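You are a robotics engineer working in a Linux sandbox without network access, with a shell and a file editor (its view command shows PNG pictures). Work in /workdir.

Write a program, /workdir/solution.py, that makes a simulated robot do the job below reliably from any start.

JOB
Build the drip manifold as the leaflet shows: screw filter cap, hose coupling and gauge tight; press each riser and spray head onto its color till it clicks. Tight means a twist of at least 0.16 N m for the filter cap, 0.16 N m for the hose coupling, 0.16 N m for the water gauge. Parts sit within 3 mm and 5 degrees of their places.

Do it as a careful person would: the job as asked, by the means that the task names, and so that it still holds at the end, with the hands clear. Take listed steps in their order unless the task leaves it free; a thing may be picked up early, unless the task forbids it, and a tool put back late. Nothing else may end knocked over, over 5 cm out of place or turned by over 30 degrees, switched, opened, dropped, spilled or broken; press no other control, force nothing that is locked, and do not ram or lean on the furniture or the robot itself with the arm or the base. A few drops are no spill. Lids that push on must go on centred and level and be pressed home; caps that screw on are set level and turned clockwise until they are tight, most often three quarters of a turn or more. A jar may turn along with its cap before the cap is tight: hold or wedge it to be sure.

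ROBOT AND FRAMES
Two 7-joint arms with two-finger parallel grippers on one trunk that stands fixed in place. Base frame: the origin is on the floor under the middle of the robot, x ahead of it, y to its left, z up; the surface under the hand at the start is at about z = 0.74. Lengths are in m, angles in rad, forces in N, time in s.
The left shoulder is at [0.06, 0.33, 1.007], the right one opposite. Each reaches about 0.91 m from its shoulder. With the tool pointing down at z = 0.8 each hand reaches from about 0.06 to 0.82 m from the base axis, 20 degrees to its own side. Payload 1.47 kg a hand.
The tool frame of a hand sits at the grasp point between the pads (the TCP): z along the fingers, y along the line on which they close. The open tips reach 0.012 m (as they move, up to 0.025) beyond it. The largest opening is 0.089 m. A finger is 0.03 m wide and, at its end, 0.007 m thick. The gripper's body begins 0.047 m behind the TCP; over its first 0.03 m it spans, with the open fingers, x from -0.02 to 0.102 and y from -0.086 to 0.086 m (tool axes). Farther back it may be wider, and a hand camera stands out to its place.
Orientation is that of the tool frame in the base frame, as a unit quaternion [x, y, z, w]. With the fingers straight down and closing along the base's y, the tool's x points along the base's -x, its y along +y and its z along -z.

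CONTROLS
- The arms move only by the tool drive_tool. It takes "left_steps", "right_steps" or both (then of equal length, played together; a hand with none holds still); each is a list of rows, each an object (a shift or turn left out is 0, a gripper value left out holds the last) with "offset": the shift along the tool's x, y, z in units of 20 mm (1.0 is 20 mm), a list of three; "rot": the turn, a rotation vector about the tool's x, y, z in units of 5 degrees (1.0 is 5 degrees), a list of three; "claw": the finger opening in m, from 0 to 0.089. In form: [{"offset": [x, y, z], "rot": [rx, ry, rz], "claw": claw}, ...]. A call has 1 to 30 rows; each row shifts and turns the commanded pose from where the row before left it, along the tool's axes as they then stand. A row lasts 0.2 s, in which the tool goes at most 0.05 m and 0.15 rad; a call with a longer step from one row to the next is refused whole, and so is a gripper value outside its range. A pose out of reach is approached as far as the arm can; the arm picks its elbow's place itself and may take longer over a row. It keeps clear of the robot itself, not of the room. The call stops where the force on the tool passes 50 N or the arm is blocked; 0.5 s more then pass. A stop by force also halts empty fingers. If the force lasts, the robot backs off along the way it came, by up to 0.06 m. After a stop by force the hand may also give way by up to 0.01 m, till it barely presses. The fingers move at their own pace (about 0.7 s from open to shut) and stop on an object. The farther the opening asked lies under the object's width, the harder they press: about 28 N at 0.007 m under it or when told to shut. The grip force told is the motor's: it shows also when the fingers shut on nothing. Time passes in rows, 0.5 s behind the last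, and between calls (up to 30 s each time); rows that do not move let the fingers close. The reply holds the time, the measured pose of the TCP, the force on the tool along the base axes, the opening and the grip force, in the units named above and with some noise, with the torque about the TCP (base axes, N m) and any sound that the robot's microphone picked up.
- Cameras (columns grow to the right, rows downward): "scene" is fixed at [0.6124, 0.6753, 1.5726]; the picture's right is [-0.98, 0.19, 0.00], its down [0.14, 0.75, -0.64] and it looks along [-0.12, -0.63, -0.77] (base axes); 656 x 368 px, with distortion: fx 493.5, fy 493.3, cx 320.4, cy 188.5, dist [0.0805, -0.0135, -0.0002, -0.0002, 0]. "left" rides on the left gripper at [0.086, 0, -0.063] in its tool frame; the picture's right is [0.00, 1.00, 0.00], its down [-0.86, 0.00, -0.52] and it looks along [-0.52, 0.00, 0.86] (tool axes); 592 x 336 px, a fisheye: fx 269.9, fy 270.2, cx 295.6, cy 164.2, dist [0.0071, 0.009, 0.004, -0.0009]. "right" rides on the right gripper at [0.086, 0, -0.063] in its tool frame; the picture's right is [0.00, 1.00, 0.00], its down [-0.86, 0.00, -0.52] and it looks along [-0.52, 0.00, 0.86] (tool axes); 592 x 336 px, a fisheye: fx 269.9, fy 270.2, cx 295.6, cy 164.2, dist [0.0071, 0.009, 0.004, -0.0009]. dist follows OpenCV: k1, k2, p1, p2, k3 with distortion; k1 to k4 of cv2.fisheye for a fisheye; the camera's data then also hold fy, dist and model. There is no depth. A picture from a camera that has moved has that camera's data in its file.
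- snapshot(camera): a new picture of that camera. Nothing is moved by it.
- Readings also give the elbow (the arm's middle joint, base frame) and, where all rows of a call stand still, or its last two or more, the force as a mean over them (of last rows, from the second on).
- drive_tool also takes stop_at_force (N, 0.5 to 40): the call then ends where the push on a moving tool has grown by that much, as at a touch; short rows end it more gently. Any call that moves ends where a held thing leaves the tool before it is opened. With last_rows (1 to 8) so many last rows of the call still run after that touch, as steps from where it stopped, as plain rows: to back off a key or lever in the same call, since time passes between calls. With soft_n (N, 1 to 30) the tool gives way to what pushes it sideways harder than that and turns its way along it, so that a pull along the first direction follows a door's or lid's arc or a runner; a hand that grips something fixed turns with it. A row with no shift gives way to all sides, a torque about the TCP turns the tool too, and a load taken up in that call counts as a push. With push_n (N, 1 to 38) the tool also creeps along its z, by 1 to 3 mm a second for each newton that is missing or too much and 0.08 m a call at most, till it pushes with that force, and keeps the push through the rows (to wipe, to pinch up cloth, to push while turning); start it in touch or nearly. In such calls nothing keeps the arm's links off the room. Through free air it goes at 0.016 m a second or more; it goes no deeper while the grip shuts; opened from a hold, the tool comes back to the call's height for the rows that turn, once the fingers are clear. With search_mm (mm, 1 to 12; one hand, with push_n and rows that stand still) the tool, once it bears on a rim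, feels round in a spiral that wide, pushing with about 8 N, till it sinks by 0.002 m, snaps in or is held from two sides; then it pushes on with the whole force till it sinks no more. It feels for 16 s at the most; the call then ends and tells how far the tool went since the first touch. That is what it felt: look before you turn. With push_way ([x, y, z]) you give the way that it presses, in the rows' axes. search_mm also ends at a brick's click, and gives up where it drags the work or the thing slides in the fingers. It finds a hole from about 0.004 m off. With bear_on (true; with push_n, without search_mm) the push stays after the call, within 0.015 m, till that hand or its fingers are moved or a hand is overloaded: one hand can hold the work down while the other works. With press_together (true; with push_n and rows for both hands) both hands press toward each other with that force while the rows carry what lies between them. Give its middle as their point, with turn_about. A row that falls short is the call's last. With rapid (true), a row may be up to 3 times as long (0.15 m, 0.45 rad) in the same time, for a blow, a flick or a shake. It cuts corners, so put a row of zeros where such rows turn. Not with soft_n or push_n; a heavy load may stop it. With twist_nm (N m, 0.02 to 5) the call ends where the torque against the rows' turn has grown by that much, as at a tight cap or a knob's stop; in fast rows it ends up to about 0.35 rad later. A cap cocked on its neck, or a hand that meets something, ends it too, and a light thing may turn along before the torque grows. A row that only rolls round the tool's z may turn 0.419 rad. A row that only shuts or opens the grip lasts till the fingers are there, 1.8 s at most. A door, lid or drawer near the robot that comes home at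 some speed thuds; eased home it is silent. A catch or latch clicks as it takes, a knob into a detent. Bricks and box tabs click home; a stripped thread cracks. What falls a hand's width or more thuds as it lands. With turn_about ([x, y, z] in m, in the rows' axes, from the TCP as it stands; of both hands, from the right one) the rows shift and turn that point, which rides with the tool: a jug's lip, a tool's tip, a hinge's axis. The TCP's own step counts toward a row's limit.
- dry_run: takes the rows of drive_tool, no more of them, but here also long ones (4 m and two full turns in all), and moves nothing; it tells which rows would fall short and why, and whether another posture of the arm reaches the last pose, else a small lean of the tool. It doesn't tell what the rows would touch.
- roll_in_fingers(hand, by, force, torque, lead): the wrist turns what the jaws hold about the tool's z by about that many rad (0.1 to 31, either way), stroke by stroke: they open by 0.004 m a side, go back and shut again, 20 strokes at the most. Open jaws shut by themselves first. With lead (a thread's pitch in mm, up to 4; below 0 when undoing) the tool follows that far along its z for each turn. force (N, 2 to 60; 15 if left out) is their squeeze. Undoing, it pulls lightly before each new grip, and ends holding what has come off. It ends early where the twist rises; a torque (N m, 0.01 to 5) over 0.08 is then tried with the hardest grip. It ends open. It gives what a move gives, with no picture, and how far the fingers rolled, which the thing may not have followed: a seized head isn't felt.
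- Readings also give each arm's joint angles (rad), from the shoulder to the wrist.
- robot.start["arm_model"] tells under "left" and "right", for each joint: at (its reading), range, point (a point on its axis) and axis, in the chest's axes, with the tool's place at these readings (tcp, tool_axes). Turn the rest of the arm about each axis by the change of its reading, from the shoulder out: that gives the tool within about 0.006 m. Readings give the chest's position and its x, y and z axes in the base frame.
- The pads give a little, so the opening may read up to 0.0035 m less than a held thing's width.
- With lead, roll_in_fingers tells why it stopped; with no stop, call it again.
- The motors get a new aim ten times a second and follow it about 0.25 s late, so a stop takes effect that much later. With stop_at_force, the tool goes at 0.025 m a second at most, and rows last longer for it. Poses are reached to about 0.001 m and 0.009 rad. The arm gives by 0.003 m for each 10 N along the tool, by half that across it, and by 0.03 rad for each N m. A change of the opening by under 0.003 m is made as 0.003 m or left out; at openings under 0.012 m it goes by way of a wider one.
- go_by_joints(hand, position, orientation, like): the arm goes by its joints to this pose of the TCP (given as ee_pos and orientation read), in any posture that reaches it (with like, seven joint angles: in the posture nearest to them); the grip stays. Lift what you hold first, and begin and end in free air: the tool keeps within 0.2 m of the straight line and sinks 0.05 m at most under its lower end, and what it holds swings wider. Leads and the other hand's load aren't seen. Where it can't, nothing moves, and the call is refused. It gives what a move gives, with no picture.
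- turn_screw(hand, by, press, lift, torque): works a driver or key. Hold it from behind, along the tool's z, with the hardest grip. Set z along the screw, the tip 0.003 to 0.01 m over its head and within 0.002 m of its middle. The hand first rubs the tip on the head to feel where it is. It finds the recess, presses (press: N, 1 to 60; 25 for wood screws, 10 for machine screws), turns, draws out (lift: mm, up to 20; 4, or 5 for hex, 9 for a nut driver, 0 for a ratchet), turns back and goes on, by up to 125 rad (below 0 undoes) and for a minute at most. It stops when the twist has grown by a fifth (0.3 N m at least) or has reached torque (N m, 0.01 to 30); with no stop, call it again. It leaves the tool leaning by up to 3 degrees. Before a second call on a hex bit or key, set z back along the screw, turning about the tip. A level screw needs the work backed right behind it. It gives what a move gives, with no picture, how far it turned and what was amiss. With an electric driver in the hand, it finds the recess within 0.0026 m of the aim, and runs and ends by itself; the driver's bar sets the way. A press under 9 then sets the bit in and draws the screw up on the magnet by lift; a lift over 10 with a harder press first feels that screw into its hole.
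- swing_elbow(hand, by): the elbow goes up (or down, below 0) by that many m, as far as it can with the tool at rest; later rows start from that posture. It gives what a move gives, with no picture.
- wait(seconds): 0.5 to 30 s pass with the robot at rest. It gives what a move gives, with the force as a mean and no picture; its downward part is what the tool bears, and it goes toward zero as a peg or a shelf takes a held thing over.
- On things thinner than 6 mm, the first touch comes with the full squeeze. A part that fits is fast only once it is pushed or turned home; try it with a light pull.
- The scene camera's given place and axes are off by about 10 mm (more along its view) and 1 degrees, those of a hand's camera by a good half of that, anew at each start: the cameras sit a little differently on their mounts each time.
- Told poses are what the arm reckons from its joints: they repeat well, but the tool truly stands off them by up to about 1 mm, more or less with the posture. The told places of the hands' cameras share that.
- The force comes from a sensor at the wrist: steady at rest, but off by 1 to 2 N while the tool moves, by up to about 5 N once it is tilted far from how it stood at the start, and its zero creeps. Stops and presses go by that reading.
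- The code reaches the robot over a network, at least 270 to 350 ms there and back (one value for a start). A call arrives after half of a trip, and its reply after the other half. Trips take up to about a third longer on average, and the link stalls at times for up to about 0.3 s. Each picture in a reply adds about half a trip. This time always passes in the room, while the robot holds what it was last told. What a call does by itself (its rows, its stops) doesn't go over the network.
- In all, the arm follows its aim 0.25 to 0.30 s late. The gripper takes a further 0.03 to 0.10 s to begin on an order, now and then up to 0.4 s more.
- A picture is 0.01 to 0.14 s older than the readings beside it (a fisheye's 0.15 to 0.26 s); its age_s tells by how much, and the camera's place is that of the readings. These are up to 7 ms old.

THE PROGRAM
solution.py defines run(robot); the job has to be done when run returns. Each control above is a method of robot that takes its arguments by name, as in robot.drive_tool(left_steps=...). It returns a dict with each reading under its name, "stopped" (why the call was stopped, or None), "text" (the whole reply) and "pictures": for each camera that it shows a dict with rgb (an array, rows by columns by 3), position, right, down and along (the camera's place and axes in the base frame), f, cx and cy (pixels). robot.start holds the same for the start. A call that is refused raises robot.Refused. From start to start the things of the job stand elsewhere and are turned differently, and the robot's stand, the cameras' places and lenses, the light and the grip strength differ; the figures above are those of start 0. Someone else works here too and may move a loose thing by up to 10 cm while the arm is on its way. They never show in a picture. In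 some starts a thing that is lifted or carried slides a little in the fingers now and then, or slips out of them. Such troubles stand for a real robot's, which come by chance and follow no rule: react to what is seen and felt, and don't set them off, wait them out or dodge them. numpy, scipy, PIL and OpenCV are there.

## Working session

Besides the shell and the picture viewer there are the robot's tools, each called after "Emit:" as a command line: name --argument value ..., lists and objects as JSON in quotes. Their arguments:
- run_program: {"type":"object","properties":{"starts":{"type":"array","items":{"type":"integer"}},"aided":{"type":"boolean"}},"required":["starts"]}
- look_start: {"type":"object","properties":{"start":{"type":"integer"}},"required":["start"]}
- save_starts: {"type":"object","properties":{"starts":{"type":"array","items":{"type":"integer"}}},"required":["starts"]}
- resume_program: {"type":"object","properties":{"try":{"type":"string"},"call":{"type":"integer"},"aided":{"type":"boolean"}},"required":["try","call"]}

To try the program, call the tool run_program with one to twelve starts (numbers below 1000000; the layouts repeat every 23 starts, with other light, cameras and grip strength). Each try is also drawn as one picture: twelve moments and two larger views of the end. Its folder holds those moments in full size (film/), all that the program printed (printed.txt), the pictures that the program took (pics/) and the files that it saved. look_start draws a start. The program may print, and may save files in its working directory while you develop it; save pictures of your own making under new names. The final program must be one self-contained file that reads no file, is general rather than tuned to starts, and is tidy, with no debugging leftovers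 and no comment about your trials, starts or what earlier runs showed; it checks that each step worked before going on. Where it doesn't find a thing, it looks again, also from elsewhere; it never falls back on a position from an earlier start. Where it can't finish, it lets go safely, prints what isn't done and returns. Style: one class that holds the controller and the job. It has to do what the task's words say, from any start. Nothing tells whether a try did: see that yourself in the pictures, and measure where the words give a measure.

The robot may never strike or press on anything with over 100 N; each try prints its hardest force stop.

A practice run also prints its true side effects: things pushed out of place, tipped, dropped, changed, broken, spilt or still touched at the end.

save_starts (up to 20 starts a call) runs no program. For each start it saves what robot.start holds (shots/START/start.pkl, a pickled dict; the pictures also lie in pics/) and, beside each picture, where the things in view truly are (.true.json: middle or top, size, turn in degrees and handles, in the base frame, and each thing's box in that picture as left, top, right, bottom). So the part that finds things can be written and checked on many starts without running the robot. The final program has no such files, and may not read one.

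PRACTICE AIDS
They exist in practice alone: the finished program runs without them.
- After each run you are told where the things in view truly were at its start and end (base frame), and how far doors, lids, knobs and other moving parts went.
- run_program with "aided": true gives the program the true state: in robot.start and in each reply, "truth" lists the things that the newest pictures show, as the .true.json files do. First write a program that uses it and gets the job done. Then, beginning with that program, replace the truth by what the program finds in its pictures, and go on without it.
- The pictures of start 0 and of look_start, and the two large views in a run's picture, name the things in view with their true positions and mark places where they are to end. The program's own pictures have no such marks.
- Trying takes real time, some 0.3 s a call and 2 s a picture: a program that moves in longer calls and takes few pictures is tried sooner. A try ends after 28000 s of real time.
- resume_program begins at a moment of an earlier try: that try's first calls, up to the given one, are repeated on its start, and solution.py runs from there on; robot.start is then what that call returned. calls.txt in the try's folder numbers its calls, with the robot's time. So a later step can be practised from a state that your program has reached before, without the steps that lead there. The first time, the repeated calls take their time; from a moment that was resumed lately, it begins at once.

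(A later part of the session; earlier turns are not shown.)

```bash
        goal = goal @ about(Z, 90 * np.sign(shoulder[1])) @ POINTING_DOWN
        if gap(self.tool(hand), goal)[0] > 30:
            maps = self.relief(clutter=self.table is None)
            self.travel(hand, maps, goal, self.postures(hand, maps, goal[None])[0][0])

    def make_way_for(self, hand):
        self.park(HANDS[1 - HANDS.index(hand)])

    # ------------------------------------------------------------ looking

    def view(self, hand, target, distance, yaw=None, pitch=10):
        """Pictures, one or none, of the target from about this distance and direction."""
        self.make_way_for(hand)
        maps = self.relief()
        angles = grid(np.arange(0, 360, 15), (-20, -10, 0, 10, 20, 30, 40))
        tools = about(Z, angles[:, 0]) @ POINTING_DOWN @ about(Y, angles[:, 1])
        tools = pose(target - place_of(tools @ CAMERA @ pose(distance * Z))) @ tools
        sight = target + np.linspace(0.3, 1, 30)[:, None] * (place_of(tools @ CAMERA) - target)[:, None]
        solid = apply(tools, np.vstack([finger_points(OPEN), body_points(OPEN)]))
        joints, cost = self.postures(hand, maps, tools)
        cost += np.abs(angles[:, 1] - pitch) / 15
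        if yaw is not None:
            cost += np.abs((angles[:, 0] - yaw + 180) % 360 - 180) / 15
        cost[(intrusion(maps, sight, 0) > 0) | (intrusion(maps, solid, 16) > 0)] = np.inf
        for k in np.argsort(cost)[:min(3, np.isfinite(cost).sum())]:
            try:
                self.travel(hand, maps, tools[k], joints[k])
                return [self.snapshot(hand)]
            except RuntimeError as setback:
                print(f'Trying another viewpoint: {setback}.')
        return []

    def nearest_hand(self, place):
        return min(HANDS, key=lambda hand: length(self.arms[hand].points[0] - place))

    def on_bench(self, x, y, height):
        return place_of(self.manifold @ pose((x, y, height)))

    def adopt(self, pictures, reaches):
        """Fit the manifold and the cameras' mounts to the pictures, and keep them if they match."""
        manifold, changes, score = calibrate(pictures, self.manifold, reaches)
        if score > 0.35:
            self.manifold = manifold
            self.mounts = {hand: self.mounts[hand] @ changes[hand] for hand in HANDS}
            for picture in pictures:
                picture.camera = picture.told @ self.mounts[picture.hand]
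        return score > 0.35

    def find_manifold(self):
        """Find the manifold from where the hands stand, else from higher up and other sides."""
        pictures = [picture_from(self.state['pictures'][hand], hand, self.opening(hand)) for hand in HANDS]
        for shift, turn in (((60, 0, 70), 40), ((60, 0, 0), 50), ((-120, 60, 0), 45), (None, None)):
            for picture in pictures:
                read_paints(picture)
            self.manifold = rough_manifold(pictures)
            if self.adopt(pictures, (8, 5, 3, 2)):
                return pictures
            for hand, side in zip(HANDS, (1, -1)) if shift else ():
                tool = self.tool(hand)
                self.move(hand, pose(place_of(tool) + np.multiply(shift, (1, side, 1)))
                          @ about(Z, side * turn) @ pose(-place_of(tool)) @ tool)
                pictures.append(self.snapshot(hand))
        self.manifold = None
        raise RuntimeError('the manifold is nowhere to be seen')

    def survey(self):
        """Look at the bench from many sides: this tells how the cameras sit and where all things are."""
        pictures = self.find_manifold()
        self.fixtures = leaflets(pictures, self.manifold)
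        for hand, side, middle in zip(HANDS, (1, -1), (-20, 70)):
            close = self.on_bench(middle, 0, 85)
            far = [self.on_bench(x, y, 130) for x, y in LOOKOUTS[hand]]
            for target, distance, yaw, pitch in ((close, 180, 15, 0), (far[0], 200, 45, 10), (close, 170, 90, 20),
                                                 (far[1], 220, 90, 25), (far[2], 200, 135, 15),
                                                 (close, 180, 180, 25), (close, 180, 255, 5)):
                pictures += self.view(hand, target, distance, side * yaw, pitch)
        if not (self.adopt(pictures, (10, 6, 3, 2)) and self.adopt(pictures[2:], (2, 2))):
            raise RuntimeError('the pictures of the manifold do not agree')
        for picture in pictures:
            read_paints(picture)
        self.fixtures = leaflets(pictures, self.manifold)
        for part in self.parts:
            part.state = 'lost'
        for picture in pictures:
            read_paints(picture, self.things())
        for part in self.parts:
            self.spot(part, pictures, clutter=False)
        self.fixtures += blocks(pictures, self.parts)
        self.table, self.clutter = table_and_clutter(pictures, self.things())

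    def spot(self, part, pictures, clutter=True):
        """Search the pictures for the part, away from other things; tell whether it is there."""
        others = self.things(part)
        taken = np.maximum(heights_of(others), self.clutter * clutter)[::2, ::2] > 19
        score, at = search(part, pictures, others, ~taken)
        if score > FOUND:
            part.state, part.at = 'loose', at
        return score > FOUND

    def look_for(self, part):
        """Find a lost part again: first round where it last was, then all over the bench."""
        targets = [self.on_bench(x, y, 130) for places in LOOKOUTS.values() for x, y in places]
        if part.at is not None:
            last = place_of(part.at) * (1, 1, 0) + 130 * Z
            targets = [last, last] + sorted(targets, key=lambda target: length(target - last))
        pictures = []
        for k, target in enumerate(targets):
            hand = self.nearest_hand(target)
            for picture in self.view(hand, target, 190, (60 + 110 * (k % 2)) * (1 if hand == 'left' else -1)):
                read_paints(picture, moved(self.assembly(), self.manifold) + self.fixtures)
                pictures.append(picture)
                if self.spot(part, pictures):
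                    return self.review(pictures)
        if not self.spot(part, pictures, clutter=False):
            raise RuntimeError(f'the {part.name} is nowhere to be seen')

    def review(self, pictures):
        """Search anew for any loose part that the pictures no longer show in its place."""
        for part in self.parts:
            if part.state == 'loose':
                others = self.things(part)
                showing = [picture for picture in pictures if sees(picture, middle_of(part, part.at), others)]
                if showing and settle(part, part.at, showing, others)[0] < 0.25:
                    self.spot(part, pictures)

    def check_manifold(self, picture):
        """Follow the manifold, which may have slid; tell whether it was near its place."""
        held = moved([self.held.part.piece], picture.tool @ self.held.hold) if self.held else []
        score, at = refit_manifold(self.assembly(), self.manifold, [picture], self.loose_things() + held)
        near = score > 0.3
        if not near:
            pictures = [picture] + self.view(picture.hand, self.on_bench(0, 0, 130), 220)
            for picture in pictures:
                read_paints(picture)
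            score, at = refit_manifold(self.assembly(), rough_manifold(pictures), pictures[-1:], ())
        if score <= 0.3:
            raise RuntimeError('the manifold is not where it was')
        for part in self.parts:
            if part.state == 'set':
                part.at = at @ inverse(self.manifold) @ part.at
        self.manifold = at
        return near
E
cat > src/f_job.py <<'E'

    # ------------------------------------------------------------ picking a part up

    def plans(self, part, maps, places):
        """For each hand: the holds, the ways to pick the part at the places, and the cost of setting it on."""
        holds, cost = holds_for(part, places[0])
        plans = []
        for hand in HANDS:
            picks = self.grasps(hand, maps, part, places, holds, 65)
            picks.cost += cost
            sets = self.grasps(hand, maps, part, self.over_port(part, part.seat)[None], holds, part.rim - part.seat + 25)
            plans.append(Record(hand=hand, holds=holds, picks=picks, sets=sets.cost))
        return plans

    def choose_pick(self, part):
        """The best way to pick the part; one that cannot go on to its port counts as a long detour."""
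        for clutter in (True, False):
            maps = self.relief(part, clutter)
            cost, k, plan = min(((cost, k, plan) for plan in self.plans(part, maps, part.at[None])
                                 for k, cost in enumerate(plan.picks.cost[0] + np.minimum(plan.sets[0], 7))),
                                key=lambda entry: entry[0])
            if np.isfinite(cost):
                return Record(hand=plan.hand, hold=plan.holds[k], tool=plan.picks.tools[0, k],
                              joints=plan.picks.joints[0, k], clutter=clutter, direct=plan.sets[0, k] < 7)
        raise RuntimeError(f'there is no room to grasp the {part.name}')

    def sight(self, part, hand):
        """Look at the part from close by; the picture, if the part lay as expected."""
        picture, expected, others = self.snapshot(hand), part.at, self.things(part)
        score, at = confirm(part, expected, picture, others)
        if score < FOUND:
            read_paints(picture, moved(self.assembly(), self.manifold) + self.fixtures)
            part.state = 'lost'
            if self.spot(part, [picture]):
                self.review([picture])
            raise RuntimeError(f'the {part.name} is not where it was')
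        part.at = at
        if length(middle_of(part, at) - middle_of(part, expected)) < 7 and at[:3, 2] @ expected[:3, 2] > 0.96:
            return picture

    def pick(self, part):
        way = self.choose_pick(part)
        hand, grasp = way.hand, inverse(part.at) @ way.tool
        self.make_way_for(hand)
        self.travel(hand, self.relief(clutter=way.clutter), raised(way.tool, 65), way.joints)
        self.grip(hand, part.width + 11)
        for height in (24, 0):
            picture = self.sight(part, hand)
            if picture is None:
                return self.lift(hand, 0 if height else 40)
            if self.move(hand, raised(part.at @ grasp, height), picture.tool, step=10, stop_at_force=5):
                self.lift(hand, 50)
                raise RuntimeError(f'the fingers met something beside the {part.name}')
        self.grip(hand, 0)
        if not -3 < self.opening(hand) - part.width < 3.5:
            self.grip(hand, part.width + 11)
            self.lift(hand, 50)
            raise RuntimeError(f'the fingers missed the {part.name}')
        self.take(part, hand, self.snapshot(hand), way.direct)

    def take(self, part, hand, picture, direct):
        """Note how the gripped part lies in the fingers and how it looks there, and lift it."""
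        hold = inverse(picture.tool) @ part.at
        self.held = Record(part=part, hand=hand, hold=hold, direct=direct, first_hold=hold,
                           first_look=refit_hold(part, hold, picture)[1])
        part.state = 'held'
        self.lift(hand, 55)

    def check_hold(self, picture):
        """Follow the part if it has slid in the fingers."""
        held = self.held
        down = -picture.tool[2, :3] * (1, 0, 1)
        score, look = max((refit_hold(held.part, pose(by * down) @ held.hold, picture) for by in (0, 4, 9)),
                          key=lambda entry: entry[0])
        slide = look @ inverse(held.first_look)
        shift = length(middle_of(held.part, slide @ held.first_hold) - middle_of(held.part, held.first_hold))
        if score > 0.3 and (shift > 1.0 or np.degrees(length(turn_of(slide))) > 2.5):
            held.hold = slide @ held.first_hold

    def put_down(self):
        """Lay the held part on a free place of the table from where it can be taken to its port."""
        held, part = self.held, self.held.part
        maps = self.relief()
        rest = min(part.rests, key=lambda rest: abs(rest[2, 2] - part.at[2, 2]) + (rest[2, 3] > 5) * (rest[2, 2] > 0.9))
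        spots = free_places(self.table, maps, 0.5 * part.top + 32, self.on_bench(part.port, -130, 0))
        yaws = np.arange(0, 360, 30 if abs(rest[2, 2]) < 0.9 else 360)
        places = (pose(spots)[:, None] @ about(Z, yaws) @ rest).reshape(-1, 4, 4)
        puts = self.grasps(held.hand, maps, part, raised(places, 2), held.hold[None], 60)
        onward = np.min([(plan.picks.cost + plan.sets).min(1) for plan in self.plans(part, maps, places)], 0)
        cost = puts.cost[:, 0] + np.minimum(onward, 30)
        if not np.isfinite(cost.min()):
            raise RuntimeError(f'there is no room to put the {part.name} down')
        k = cost.argmin()
        self.travel(held.hand, maps, raised(puts.tools[k, 0], 60), puts.joints[k, 0])
        self.move(held.hand, raised(puts.tools[k, 0], 10))
        self.move(held.hand, raised(puts.tools[k, 0], -8), step=3, stop_at_force=3)
        self.release('loose', places[k], 60)

    def release(self, state, at, rise):
        held, self.held = self.held, None
        held.part.state, held.part.at = state, at
        self.grip(held.hand, held.part.width + 11)
        self.lift(held.hand, rise)

    # ------------------------------------------------------------ setting a part on its port

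    def foot(self):
        return place_of(self.tool(self.held.hand) @ self.held.hold)

    def set_on(self, part):
        held, hand = self.held, self.held.hand
        maps, rise = self.relief(), part.rim - part.seat + 25
        way = self.grasps(hand, maps, part, self.over_port(part, part.seat)[None], held.hold[None], rise)
        if not held.direct or not np.isfinite(way.cost[0, 0]):
            return self.put_down()
        self.travel(hand, maps, raised(way.tools[0, 0], rise), way.joints[0, 0])
        for offset in np.vstack([0 * X, 1.7 * about(Z, np.array([0, 180, 60, 240, 120, 300]))[:, :3, 0]]):
            for height in (4, 3) if not offset.any() else (4,):
                picture = self.snapshot(hand)
                self.check_hold(picture)
                if not self.check_manifold(picture):
                    return
                place = place_of(self.over_port(part, part.rim + height)) + offset
                goal = stood_on(picture.tool @ held.hold, place) @ inverse(held.hold)
                if gap(goal, picture.tool)[1] > 8:
                    return
                self.move(hand, goal, picture.tool, step=10)
            if self.sink(part):
                return self.release('set', self.over_port(part, self.foot()[2]), 45)
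            self.lift(hand, max(part.rim + 8 - self.foot()[2], 8))
        self.lift(hand, 20)
        held.direct = False
        raise RuntimeError(f'the {part.name} does not go onto its port')

    def sink(self, part):
        """Push the held part into its seat; tell whether it went in."""
        hand = self.held.hand
        bias, self.clicked = self.state[hand + '_wrist_force'][2], False
        self.push_down(hand, 5, bias)
        if self.foot()[2] > part.seat + 1 and not part.pitch:
            self.push_down(hand, 11, bias)
        return self.foot()[2] < max(part.rim - 1.5, part.seat + 2)

    def inspect(self, part, hand):
        """Make sure from above that the part stands on its port."""
        picture = self.snapshot(hand)
        if not self.check_manifold(picture):
            raise RuntimeError('the manifold has moved')
        score, at = settle(part, part.at, [picture], self.things(part), (4, 2, 2), 2.0)
        if score < 0.3 or length(place_of(at) - place_of(part.at)) > 6:
            part.state = 'lost'
            raise RuntimeError(f'the {part.name} is not on its port')
        return picture

    # ------------------------------------------------------------ making a part fast

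    def press(self, part):
        """Press the part home with the shut fingertips."""
        maps, tip = self.relief(part), fingertip(0)
        angles = grid(np.arange(0, 360, 15), (0, -16, 16, -28, 28))
        tools = about(Z, angles[:, 0]) @ POINTING_DOWN @ about(X, angles[:, 1])
        corners = tip * Z - 6 * np.sign(tools[:, 2, 1].round(3))[:, None] * Y
        tools = tools @ pose(-corners)
        options = []
        for hand in HANDS:
            joints, cost = self.choices(hand, maps, pose(place_of(self.over_port(part, part.home + part.top))) @ tools, 0, 45)
            cost += np.abs(angles[:, 1]) / 16 + (gap(self.tool(hand), part.at)[0] > 200)
            options.append((cost.min(), hand, cost.argmin(), joints[cost.argmin()]))
        cost, hand, k, joints = min(options, key=lambda option: option[0])
        if not np.isfinite(cost):
            raise RuntimeError(f'there is no room to press the {part.name}')

        def over_top(height):
            return pose(place_of(self.over_port(part, height + part.top))) @ tools[k]

        self.make_way_for(hand)
        self.travel(hand, self.relief(), over_top(part.home + 45), joints)
        self.grip(hand, 40)
        picture = self.inspect(part, hand)
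        self.grip(hand, 0)
        self.move(hand, over_top(part.at[2, 3] + 4), picture.tool, step=12)
        bias = self.state[hand + '_wrist_force'][2]
        for force in (8, 20, 32, 38):
            self.push_down(hand, force, bias)
            foot = place_of(self.tool(hand) @ pose(corners[k]))[2] - part.top
            if self.clicked and foot < part.home + 1.5:
                part.state = 'done'
                break
        self.lift(hand, 40)
        if part.state != 'done':
            raise RuntimeError(f'the {part.name} has not clicked')

    def choose_stroke(self, part):
        """The hand, hold, first pose and angle of the longest easy clockwise stroke round the part."""
        maps, options = self.relief(part), []
        spins = about(Z, -np.arange(0, 720, 10))
        for hand in HANDS:
            for slant in (0, -15, 15, -30, 30):
                hold = turning_hold(part, slant)
                tools = self.over_port(part, part.home) @ spins @ inverse(hold)
                joints, cost = self.choices(hand, maps, tools[:36], part.width + 9, part.seat - part.home + 25)
                joints, fine = np.tile(joints, (2, 1)), np.tile((cost < 5) & (np.abs(joints[:, 6]) < 2.7), 2)
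                links = fine[:-1] & fine[1:] & (np.abs(np.diff(joints[:, 6])) < 0.6)
                runs = [np.append(links[first:first + 30], False).argmin() for first in range(36)]
                first = np.argmax(runs)
                options.append((runs[first] - abs(slant) / 8, runs[first], Record(
                    hand=hand, hold=hold, spin=spins[first], joints=joints[first], angle=np.radians(10 * runs[first]))))
        _, run, stroke = max(options, key=lambda option: option[0] + 100 * (option[1] >= 4))
        if run < 4:
            raise RuntimeError(f'there is no room to turn the {part.name}')
        return stroke

    def turn(self, stroke, angle, step, **options):
        """Turn the hand clockwise round the part's axis; tell how far it went and if it was stopped."""
        count, before = int(np.ceil(abs(angle) / step)), self.tool(stroke.hand)
        move = stroke.hold @ pose(turn=-angle / count * Z) @ inverse(stroke.hold)
        stopped = self.drive(stroke.hand, rows_along(np.array([np.eye(4), move])) * count, **options)
        went = -turn_of(self.tool(stroke.hand) @ inverse(before))[2]
        return (went + 0.3) % (2 * np.pi) - 0.3 if stopped else angle, stopped

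    def screw(self, part):
        """Turn the part down stroke by stroke, and in small steps once it resists, till it is tight."""
        stroke = self.choose_stroke(part)
        hand, opening = stroke.hand, part.width + 9
        step = 0.3 if stroke.hold[2, 2] < -0.999 else 0.14

        def first_pose(foot):
            return self.over_port(part, foot) @ stroke.spin @ inverse(stroke.hold)

        self.make_way_for(hand)
        self.travel(hand, self.relief(), first_pose(part.seat + 25), stroke.joints)
        self.grip(hand, opening)
        picture = self.inspect(part, hand)
        self.move(hand, first_pose(part.at[2, 3]), picture.tool, step=10)
        turned, resisting, twist = 0.0, False, 0.0
        while twist < TIGHT - 0.03 and turned < 7 * 2 * np.pi:
            idle, went = self.twist(hand), 0.0
            self.grip(hand, 0)
            if not -3 < self.opening(hand) - part.width < 3.5:
                break
            lead = part.pitch * stroke.angle / (2 * np.pi)
            self.lift(hand, -lead)
            if not resisting:
                went, resisting = self.turn(stroke, stroke.angle, step, twist_nm=0.08)
            while resisting and went < stroke.angle and self.twist(hand) - idle < TIGHT:
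                went += self.turn(stroke, 0.06, 0.06)[0]
                resisting = self.twist(hand) - idle > 0.04 or went < 0.3
            twist = self.twist(hand)
            self.grip(hand, opening)
            twist -= self.twist(hand)
            turned += went
            part.at = self.over_port(part, max(part.seat - part.pitch * turned / (2 * np.pi), part.home))
            if twist < TIGHT - 0.03:
                self.turn(stroke, -went, step)
                self.move(hand, first_pose(part.at[2, 3]))
        self.grip(hand, opening)
        self.lift(hand, 45)
        if twist < TIGHT - 0.03:
            raise RuntimeError(f'the {part.name} does not get tight')
        part.state = 'done'

    # ------------------------------------------------------------ the job

    def advance(self, part):
        """Do the next step for the part."""
        if part.state == 'lost':
            self.look_for(part)
        elif part.state == 'loose':
            self.pick(part)
        elif part.state == 'held':
            self.set_on(part)
        elif part.pitch:
            self.screw(part)
        elif part.seat > part.home:
            self.press(part)
        else:
            self.inspect(part, min(HANDS, key=lambda hand: gap(self.tool(hand), part.at)[0]))
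            part.state = 'done'

    def fit(self, part):
        for _ in range(20):
            try:
                self.advance(part)
            except (RuntimeError, self.robot.Refused) as setback:
                print(f'Setback: {setback}.')
            if part.state == 'done':
                return
        raise RuntimeError(f'the {part.name} could not be fitted')

    def build(self):
        try:
            self.survey()
            for part in self.parts:
                self.fit(part)
        except (RuntimeError, self.robot.Refused) as trouble:
            print(f'Giving up: {trouble}.')
        for hand in HANDS:
            self.park(hand)
        left = [part.name for part in self.parts if part.state != 'done']
        print('Not done: ' + ', '.join(left) + '.' if left else 'The manifold is built.')


def run(robot):
    Assembler(robot).build()
E
./py - <<'E'
s=open('src/b_shapes.py').read()
s+='''

def nearness(maps, points, least, liked, on_table=False):
    """A cost that grows as points come nearer to things than is liked, and is inf within the least margin."""
    cost = np.minimum(intrusion(maps, points, liked, on_table) / (liked - least), 1.5)
    return np.where(intrusion(maps, points, least, on_table) > 0, np.inf, cost)
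'''
open('src/b_shapes.py','w').write(s)
s=open('src/b2_parts.py').read()
s=s.replace('''def hold_of(''','''def middle_of(part, at):
    return place_of(at @ pose(part.top / 2 * Z))


def hold_of(''')
s+='''

def turning_hold(part, slant):
    """The deepest hold at this slant that stays above the port, with the axis through the pads."""
    depth, angle = 12, np.radians(slant)
    return hold_of(part, slant, max(part.lowest, 1) + depth * np.cos(angle) + 15 * abs(np.sin(angle)), depth)
'''
open('src/b2_parts.py','w').write(s)
s=open('src/d_finding.py').read()
s=s.replace("middle = apply(at, part.top / 2 * Z[None])[0]","middle = middle_of(part, at)")
s=s.replace("""                    found.append(settle(part, at, near, in_the_way, (3, 2, 2)))""","""                    score, at = settle(part, at, near, in_the_way, (3, 2, 2))
                    found.append((score * (0.9 if abs(rest[2, 2]) > 0.9 and rest is not part.rests[0] else 1), at))""")
s=s.replace('''def search(''','''def confirm(part, at, picture, in_the_way):
    """The best score and pose of the part near this pose, also the other way round or in another rest."""
    tries = [settle(part, at, [picture], in_the_way, (10, 5, 3, 2))]
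    if part.top < 25:
        at = tries[0][1]
        under = pose(middle_of(part, at) * (1, 1, 0))
        for rest in part.rests:
            for yaw in np.arange(0, 360, 45 if abs(rest[2, 2]) < 0.9 else 360):
                tries.append(settle(part, under @ about(Z, yaw) @ rest, [picture], in_the_way, (6, 3, 2)))
    return max(tries, key=lambda entry: entry[0])


def search(''')
a=s.index("def reversed_pose"); b=s.index("def confirm")
s=s[:a]+s[b:]
s=s.replace('''def sees(''','''def table_and_clutter(pictures, known):
    """Where the table is, and a height map of the things on it that are not known."""
    bare = cv2.medianBlur(np.uint8(votes(pictures, 0, 'wood') > 0.3), 3)
    _, labels, figures, _ = cv2.connectedComponentsWithStats(1 - bare)
    small = (figures[:, cv2.CC_STAT_AREA] * SPOT ** 2 < 30000)[labels] & (bare == 0)
    explained = cv2.dilate(np.uint8(heights_of(known)[::2, ::2] > 0), np.ones((9, 9))) > 0
    return (bare > 0) | small, np.kron(np.int16(55) * (small & ~explained), np.ones((2, 2), np.int16))


def free_places(table, maps, room, near):
    """Some places on the table, close to a point, that have this much room round them."""
    free = cv2.distanceTransform(np.uint8(table & (maps[0][::2, ::2] == 0)), cv2.DIST_L2, 5) * SPOT
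    cost = np.where(free > 0.6 * room, length(SPOTS - near) + 15 * np.maximum(room - free, 0), np.inf)
    places = []
    while len(places) < 7 and np.isfinite(cost.min()):
        places.append(SPOTS.reshape(-1, 3)[cost.argmin()])
        cost[length(SPOTS - places[-1]) < 60] = np.inf
    return np.reshape(places, (-1, 3))


def sees(''')
open('src/d_finding.py','w').write(s)
E
cat > dev/debug.py <<'E'


# ======== development only
import builtins, time, pickle, traceback
_log=open('log.txt','w')
def print(*a,**k): builtins.print(*a,**k,file=_log,flush=True)
np.set_printoptions(linewidth=220,suppress=True,precision=2)
_R=Record(n=0,A=None)
def _d(a,b):
    m=inverse(a)@b; return np.r_[place_of(m),np.degrees(turn_of(m))]
def _wrap(name,fmt):
    f=globals()[name]
    def g(*a,**k):
        r=f(*a,**k); print('     ',name,fmt(a,r)); return r
    globals()[name]=g
_wrap('search',lambda a,r:(a[0].name,round(r[0],2),None if r[1] is None else (middle_of(a[0],r[1]),r[1][:3,2])))
_wrap('confirm',lambda a,r:(round(r[0],2),middle_of(a[0],r[1]),'moved',middle_of(a[0],r[1])-middle_of(a[0],a[1]),'axis',r[1][:3,2],round(a[1][:3,2]@r[1][:3,2],3)))
_wrap('refit_manifold',lambda a,r:(round(r[0],2),_d(a[1],r[1])[[0,1,2,5]]))
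_wrap('refit_hold',lambda a,r:(round(r[0],2),middle_of(a[0],r[1])-middle_of(a[0],_R.A.held.first_hold if _R.A.held else a[1]),round(np.degrees(turn_of(r[1]@inverse(_R.A.held.first_hold if _R.A.held else a[1])))[1],1)))
_wrap('calibrate',lambda a,r:(round(r[2],2),place_of(r[0]),*(_d(np.eye(4),m) for m in r[1].values())))
class Proxy:
    def __init__(s,r): s.r=r; s.start=r.start; s.Refused=r.Refused
    def __getattr__(s,name):
        def f(**k):
            _R.n+=1; r=getattr(s.r,name)(**k)
            if name=='dry_run' and 'fall short' in r['text']: print(_R.n,'dry_run',r['text'][:400].replace('\n',' '))
            elif name=='snapshot': print(_R.n,'snapshot',k['camera'])
            elif name!='dry_run':
                h=k.get('hand') or [x for x in HANDS if x+'_steps' in k][0]
                extra=[l for l in r['text'].split('\n') if l and not l.startswith(('left','right','chest','time'))]
                print(_R.n,h[0],len(k.get(h+'_steps',())),{a:(round(b,2) if isinstance(b,float) else b) for a,b in k.items() if 'steps' not in a and a not in('push_way','soft_n')} or '','t',r['time'],(1000*(r[h+'_ee_pos']-TABLE)).round(1),'F',np.array(r[h+'_wrist_force']),'T',np.array(r[h+'_torque']),'w %.1f'%(1000*r[h+'_width']),'q',np.array(r[h+'_joint angles']) if len(k.get(h+'_steps',()))>8 else r[h+'_joint angles'][6],extra or '')
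            return r
        return f
class Debug(Assembler):
    def advance(s,part):
        print('==',part.name,part.state,'call',_R.n,'t',s.state['time'],'cpu %.0f'%time.process_time())
        pickle.dump({k:v for k,v in vars(s).items() if k not in('robot','state','table','clutter')},open('state_%03d.pkl'%_R.n,'wb'))
        return Assembler.advance(s,part)
    def survey(s):
        Assembler.survey(s); pickle.dump((np.packbits(s.table),np.packbits(s.clutter>0)),open('maps.pkl','wb'))
    def snapshot(s,hand):
        p=Assembler.snapshot(s,hand)
        pickle.dump(dict(opening=s.opening(hand),camera=p.camera,manifold=s.manifold,held=s.held and (s.held.part.name,s.held.hold),parts={q.name:(q.state,q.at) for q in s.parts}),open('snap_%03d.pkl'%_R.n,'wb'))
        return p
    def choose_pick(s,part):
        w=Assembler.choose_pick(s,part); print('   pick',w.hand,'slant',round(np.degrees(np.arctan2(w.hold[0,2],-w.hold[2,2]))),'direct',w.direct,'clutter',w.clutter,'z',w.tool[:3,2],w.joints); return w
    def choose_stroke(s,part):
        w=Assembler.choose_stroke(s,part); print('   stroke',w.hand,'slant',round(np.degrees(np.arctan2(w.hold[0,2],-w.hold[2,2]))),'angle %.2f'%w.angle,w.joints); return w
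    def push_down(s,hand,force,bias):
        Assembler.push_down(s,hand,force,bias)
        if s.held: p=s.held.part; print('      foot',place_of(inverse(s.over_port(p,p.rim))@pose(s.foot())),'tilt %.1f'%np.degrees(np.arccos(min(1,(s.tool(hand)@s.held.hold)[2,2]))))
def run(robot):
    _R.A=A=Debug(Proxy(robot))
    try:
        if RESUME:
            vars(A).update(pickle.load(open(RESUME+'/state_%03d.pkl'%CALL,'rb'))); t,c=pickle.load(open(RESUME+'/maps.pkl','rb')); _R.n=CALL
            A.table=np.unpackbits(t)[:SPOTS[...,0].size].reshape(SPOTS.shape[:2])>0; A.clutter=np.int16(55)*np.unpackbits(c).reshape(MAP_SIZE); A.survey=lambda:pickle.dump((t,c),open('maps.pkl','wb'))
            A.fit=lambda part:part.state=='done' or Assembler.fit(A,part)
        A.build()
    except Exception: print(traceback.format_exc())
    print('END t',A.state['time'],'cpu %.0f'%time.process_time())
    builtins.print(''.join(l for l in open('log.txt') if l.startswith(('Setback','Giving','Not done','The mani','END','Trying','Traceback')))[-900:])
E
cat > mk.sh <<'E'
#!/bin/bash
# mk.sh [final | RUN CALL]
cd /workdir
cat src/a_geometry.py src/b_shapes.py src/b2_parts.py src/c_vision.py src/d_finding.py src/e_motion.py src/f_job.py > core.py
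if [ "$1" = final ]; then cp core.py solution.py; else
 { cat core.py; if [ -n "$1" ]; then echo "RESUME,CALL='$(ls -d /workdir/runs/$1*|head -1)',$2"; else echo "RESUME=None"; fi; cat dev/debug.py; } > solution.py; fi
python3 -m py_compile solution.py && wc -l core.py
E
chmod +x mk.sh; ./mk.sh
```

```text
1476 core.py
```

```bash
cd /workdir && cat mk.sh && wc -l src/*.py dev/debug.py && cat src/a_geometry.py src/b_shapes.py
```

```text
#!/bin/bash
# mk.sh [final | RUN CALL]
cd /workdir
cat src/a_geometry.py src/b_shapes.py src/b2_parts.py src/c_vision.py src/d_finding.py src/e_motion.py src/f_job.py > core.py
if [ "$1" = final ]; then cp core.py solution.py; else
 { cat core.py; if [ -n "$1" ]; then echo "RESUME,CALL='$(ls -d /workdir/runs/$1*|head -1)',$2"; else echo "RESUME=None"; fi; cat dev/debug.py; } > solution.py; fi
python3 -m py_compile solution.py && wc -l core.py
  183 src/a_geometry.py
  127 src/b2_parts.py
   78 src/b_shapes.py
  255 src/c_vision.py
  202 src/d_finding.py
  327 src/e_motion.py
  304 src/f_job.py
   62 dev/debug.py
 1538 total
"""Build the drip manifold with two arms and their hand cameras.

Lengths are in mm, along the robot's base axes, with z = 0 on the table top. Poses are 4 x 4
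matrices, often stacked. A part's own z is its axis, starting at the end that goes on first.
"""
from types import SimpleNamespace as Record

import cv2
import numpy as np
from scipy.spatial.transform import Rotation

HANDS = ('left', 'right')
TABLE = np.array([0.0, 0.0, 0.74])
X, Y, Z = np.eye(3)
inverse = np.linalg.inv


# ---------------------------------------------------------------- geometry

def pose(place=(0, 0, 0), turn=(0, 0, 0)):
    """Poses from places and rotation vectors."""
    place, turn = np.broadcast_arrays(np.asarray(place, float), np.asarray(turn, float))
    result = np.tile(np.eye(4), place.shape[:-1] + (1, 1))
    turned = Rotation.from_rotvec(turn.reshape(-1, 3).copy()).as_matrix()
    result[..., :3, :3] = turned.reshape(place.shape + (3,))
    result[..., :3, 3] = place
    return result


def about(axis, degrees):
    return pose(turn=np.radians(degrees)[..., None] * axis)


def raised(poses, by):
    return pose(np.asarray(by, float)[..., None] * Z) @ poses


def apply(poses, points):
    return points @ np.swapaxes(poses[..., :3, :3], -1, -2) + poses[..., None, :3, 3]


def place_of(poses):
    return poses[..., :3, 3]


def turn_of(poses):
    turns = Rotation.from_matrix(poses[..., :3, :3].reshape(-1, 3, 3)).as_rotvec()
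    return turns.reshape(poses.shape[:-2] + (3,))


def length(vectors):
    return np.sqrt(np.einsum('...i,...i', vectors, vectors))


def unit(vectors):
    return vectors / (length(vectors)[..., None] + 1e-12)


def grid(*axes):
    """Every combination of the given values, one in each row."""
    return np.stack(np.meshgrid(*axes, indexing='ij'), -1).reshape(-1, len(axes)).astype(float)


def gap(one, other):
    """The distance between two poses, and the angle between them in degrees."""
    move = inverse(one) @ other
    return length(place_of(move)), np.degrees(length(turn_of(move)))


def stood_on(at, place):
    """The pose moved to the place and set upright by the shortest turn."""
    axis = at[:3, 2]
    return pose(place, unit(np.cross(axis, Z)) * np.arccos(min(axis[2], 1))) @ pose(-place_of(at)) @ at


def divided(poses, step=45.0, angle=0.135):
    """The same path with its steps cut short enough, each a straight line and an even turn."""
    path = [poses[0]]
    for begin, end in zip(poses, poses[1:]):
        move = inverse(begin) @ end
        shift, turn = place_of(move), turn_of(move)
        count = int(np.ceil(max(length(shift) / step, length(turn) / angle, 1e-6)))
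        shares = np.arange(1, count + 1)[:, None] / count
        path.extend(begin @ pose(shares * shift, shares * turn))


def rows_along(path):
    """The rows of drive_tool that lead through these poses."""
    moves = inverse(path[:-1]) @ path[1:]
    return [{'offset': (shift / 20).tolist(), 'rot': (np.degrees(turn) / 5).tolist()}
            for shift, turn in zip(place_of(moves), turn_of(moves))]


# ---------------------------------------------------------------- the arm and its hand

POINTING_DOWN = about(Y, 180)
CAMERA = pose((86, 0, -62.8)) @ about(Y, -31.17) @ about(Z, 90)
OPEN = 89.0


def arm_from(start, hand):
    """The arm's joints as twists, from the model that the robot gives."""
    model = start['arm_model'][hand]
    chest = pose(1000 * (start['chest position'] - TABLE))
    chest[:3, :3] = np.transpose(start['chest axes'])
    points = apply(chest, 1000 * np.array(model['point']))
    axes = unit(model['axis'] @ chest[:3, :3].T)
    twists = np.zeros((7, 4, 4))
    twists[:, :3, :3] = np.cross(np.eye(3), axes[:, None])
    twists[:, :3, 3] = np.cross(points, axes)
    turn = Rotation.from_matrix(np.transpose(model['tool_axes'])).as_rotvec()
    low, high = np.transpose(model['range'])
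    return Record(at=np.array(model['at']), low=low, high=high, points=points, axes=axes,
                  twists=twists, tool=chest @ pose(1000 * np.array(model['tcp']), turn))


def forward(arm, joints):
    """The tool's pose and each joint's point and axis, for every row of joint angles."""
    link, points, axes = np.eye(4), [], []
    for k, twist in enumerate(arm.twists):
        angle = (joints[:, k] - arm.at[k])[:, None, None]
        link = link @ (np.eye(4) + np.sin(angle) * twist + (1 - np.cos(angle)) * (twist @ twist))
        points.append(link[:, :3, :3] @ arm.points[k] + place_of(link))
        axes.append(link[:, :3, :3] @ arm.axes[k])
    return link @ arm.tool, np.stack(points, 1), np.stack(axes, 1)


def backward(arm, goals, seeds, rounds=18):
    """Joint angles near the seeds that reach the goals, and whether they do so with room left."""
    joints = np.array(np.broadcast_to(seeds, (len(goals), 7)))
    low, high = arm.low + 0.12, arm.high - 0.12
    low[3], low[5], high[3], high[5] = 0.3, 0.2, 2.7, 2.6
    for _ in range(rounds):
        tools, points, axes = forward(arm, joints)
        way = tools[:, :3, 2]
        miss = np.hstack([place_of(goals) - place_of(tools), 200 * (goals[:, :3, 2] - way)])
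        effect = np.concatenate([np.cross(axes, place_of(tools)[:, None] - points),
                                 200 * np.cross(axes, way[:, None])], 2)[:, :6]
        pull = np.linalg.solve(np.swapaxes(effect, 1, 2) @ effect + 150 * np.eye(6), miss[..., None])
        step = (effect @ pull)[..., 0]
        step *= np.minimum(1, 0.5 / (np.abs(step).max(1, keepdims=True) + 1e-9))
        joints[:, :6] = np.clip(joints[:, :6] + step, low[:6], high[:6])
    tools = forward(arm, joints)[0]
    across = np.einsum('ni,nij->nj', goals[:, :3, 0], tools[:, :3, :2])
    joints[:, 6] += np.arctan2(across[:, 1], across[:, 0]) * np.sign(arm.axes[6] @ arm.tool[:3, 2])
    return joints, (length(miss) < 1) & (low[6] < joints[:, 6]) & (joints[:, 6] < high[6])


def fingertip(opening):
    """How far the fingertips reach beyond the tool's origin."""
    return np.interp(opening, (0, 16, 30, 45, 60, OPEN), (24.2, 25.3, 25.2, 23.7, 21, 12.6))


def finger_points(opening):
    inner, tip = opening / 2, fingertip(opening)
    side = [(inner, tip), (inner + 7, tip), (inner + 7, tip - 9), (inner + 14, tip - 10),
            (inner, tip - 15), (inner + 14, tip - 22), (inner + 16, tip - 38)]
    return np.array([(x, sign * y, z) for y, z in side for x in (-15, -5, 5, 15) for sign in (-1, 1)])


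def body_points(opening):
    inner = opening / 2
    knuckle = min(inner + 52, 87)
    return np.vstack([
        grid((-10, 10), np.outer((-1, 1), (inner + 22,)), (-24,)),
        grid((-8, 8), np.outer((-1, 1), (inner + 36, knuckle)), (-34, -52, -70)),
        grid(np.linspace(-27, 27, 4), np.linspace(-54, 54, 7), (-45,)),
        grid((-33, 33), np.linspace(-54, 54, 5), np.linspace(-70, -160, 5)),
        grid((0,), (-56, 56), np.linspace(-70, -160, 5)),
        grid((-58,), (-20, 0, 20), (-80, -100, -120)),
        grid((55,), (0,), (-100, -115)),
        grid((74, 93, 112), (-15, 0, 15), (-64, -80, -96)),
    ])


def link_points(arm, joints):
    """Middles of balls that cover the wrist and the forearm."""
    tools, points, _ = forward(arm, joints)
    shares = np.linspace(0, 1, 7)[:, None]
    forearm = points[:, None, 3] * shares + points[:, None, 4] * (1 - shares)
    return np.concatenate([apply(tools, grid((0,), (0,), (-185, -245))), forearm], 1)


# ---------------------------------------------------------------- the things of the job

def lathe(*corners, at=np.eye(4)):
    """A turned piece: corners (height, radius, paint of the face that follows) about its z."""
    profile = np.array([corner[:2] for corner in corners], float)
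    middle = (profile[:, 0].min() + profile[:, 0].max()) / 2
    return Record(pose=at, profile=profile, paints=[corner[2] for corner in corners[:-1]],
                  middle=np.array([0, 0, middle, 1]), size=length(profile - (middle, 0)).max())


def box(low, high, paint='unknown', at=np.eye(4)):
    bounds = np.array([low, high], float)
    return Record(pose=at, profile=None, bounds=bounds, paints=[paint],
                  middle=np.append(bounds.mean(0), 1), size=length(bounds[1] - bounds[0]) / 2)


def moved(shape, by):
    return [Record(**{**vars(piece), 'pose': by @ piece.pose}) for piece in shape]


def convex_bits(piece):
    """The corners of convex bodies that make up the piece."""
    if piece.profile is None:
        across, along, up = piece.bounds.T
        levels = np.linspace(*up, int((up[1] - up[0]) / 8) + 2)
        rings = np.array([grid(across, along, (level,)) for level in levels])
    else:
        circle = about(Z, np.arange(0, 360, 22.5))[:, :3, 0]
        rings = piece.profile[:, None, 1:] * circle + piece.profile[:, None, :1] * Z
    return apply(piece.pose, np.concatenate([rings[:-1], rings[1:]], 1))


# ---------------------------------------------------------------- the height map

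CELL = 2.0
MAP_CORNER = np.array([100.0, -700.0])
MAP_SIZE = (500, 700)


def cells_of(points):
    cells = np.rint((points[..., :2] - MAP_CORNER) / CELL).astype(int)
    return np.clip(cells[..., 0], 0, MAP_SIZE[0] - 1), np.clip(cells[..., 1], 0, MAP_SIZE[1] - 1)


def heights_of(shape):
    """The shape seen from above, as the height of its top in every cell of the map."""
    heights = np.zeros(MAP_SIZE, np.int16)
    bits = [bit for piece in shape for bit in convex_bits(piece)]
    for bit in sorted(bits, key=lambda bit: bit[:, 2].max()):
        hull = cv2.convexHull(np.stack(cells_of(bit)[::-1], 1).astype(np.int32))
        cv2.fillConvexPoly(heights, hull, int(round(bit[:, 2].max())))
    return heights


def widened(heights):
    """Copies of the map with everything on it grown by some margins."""
    maps = {0: heights}
    for k in range(1, 41):
        heights = cv2.dilate(heights, cv2.getStructuringElement(
            cv2.MORPH_CROSS if k % 2 else cv2.MORPH_RECT, (3, 3)))
        if k * CELL in (2, 6, 16, 56, 80):
            maps[k * CELL] = heights
    return maps


def intrusion(maps, points, margin, on_table=False):
    """How deep the deepest of each set of points lies within the margin round things."""
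    heights = maps[margin][cells_of(points)]
    floor = heights + (margin * (heights > 0) if on_table else margin)
    return np.maximum(floor - points[..., 2], 0).max(-1)



def nearness(maps, points, least, liked, on_table=False):
    """A cost that grows as points come nearer to things than is liked, and is inf within the least margin."""
    cost = np.minimum(intrusion(maps, points, liked, on_table) / (liked - least), 1.5)
    return np.where(intrusion(maps, points, least, on_table) > 0, np.inf, cost)
```

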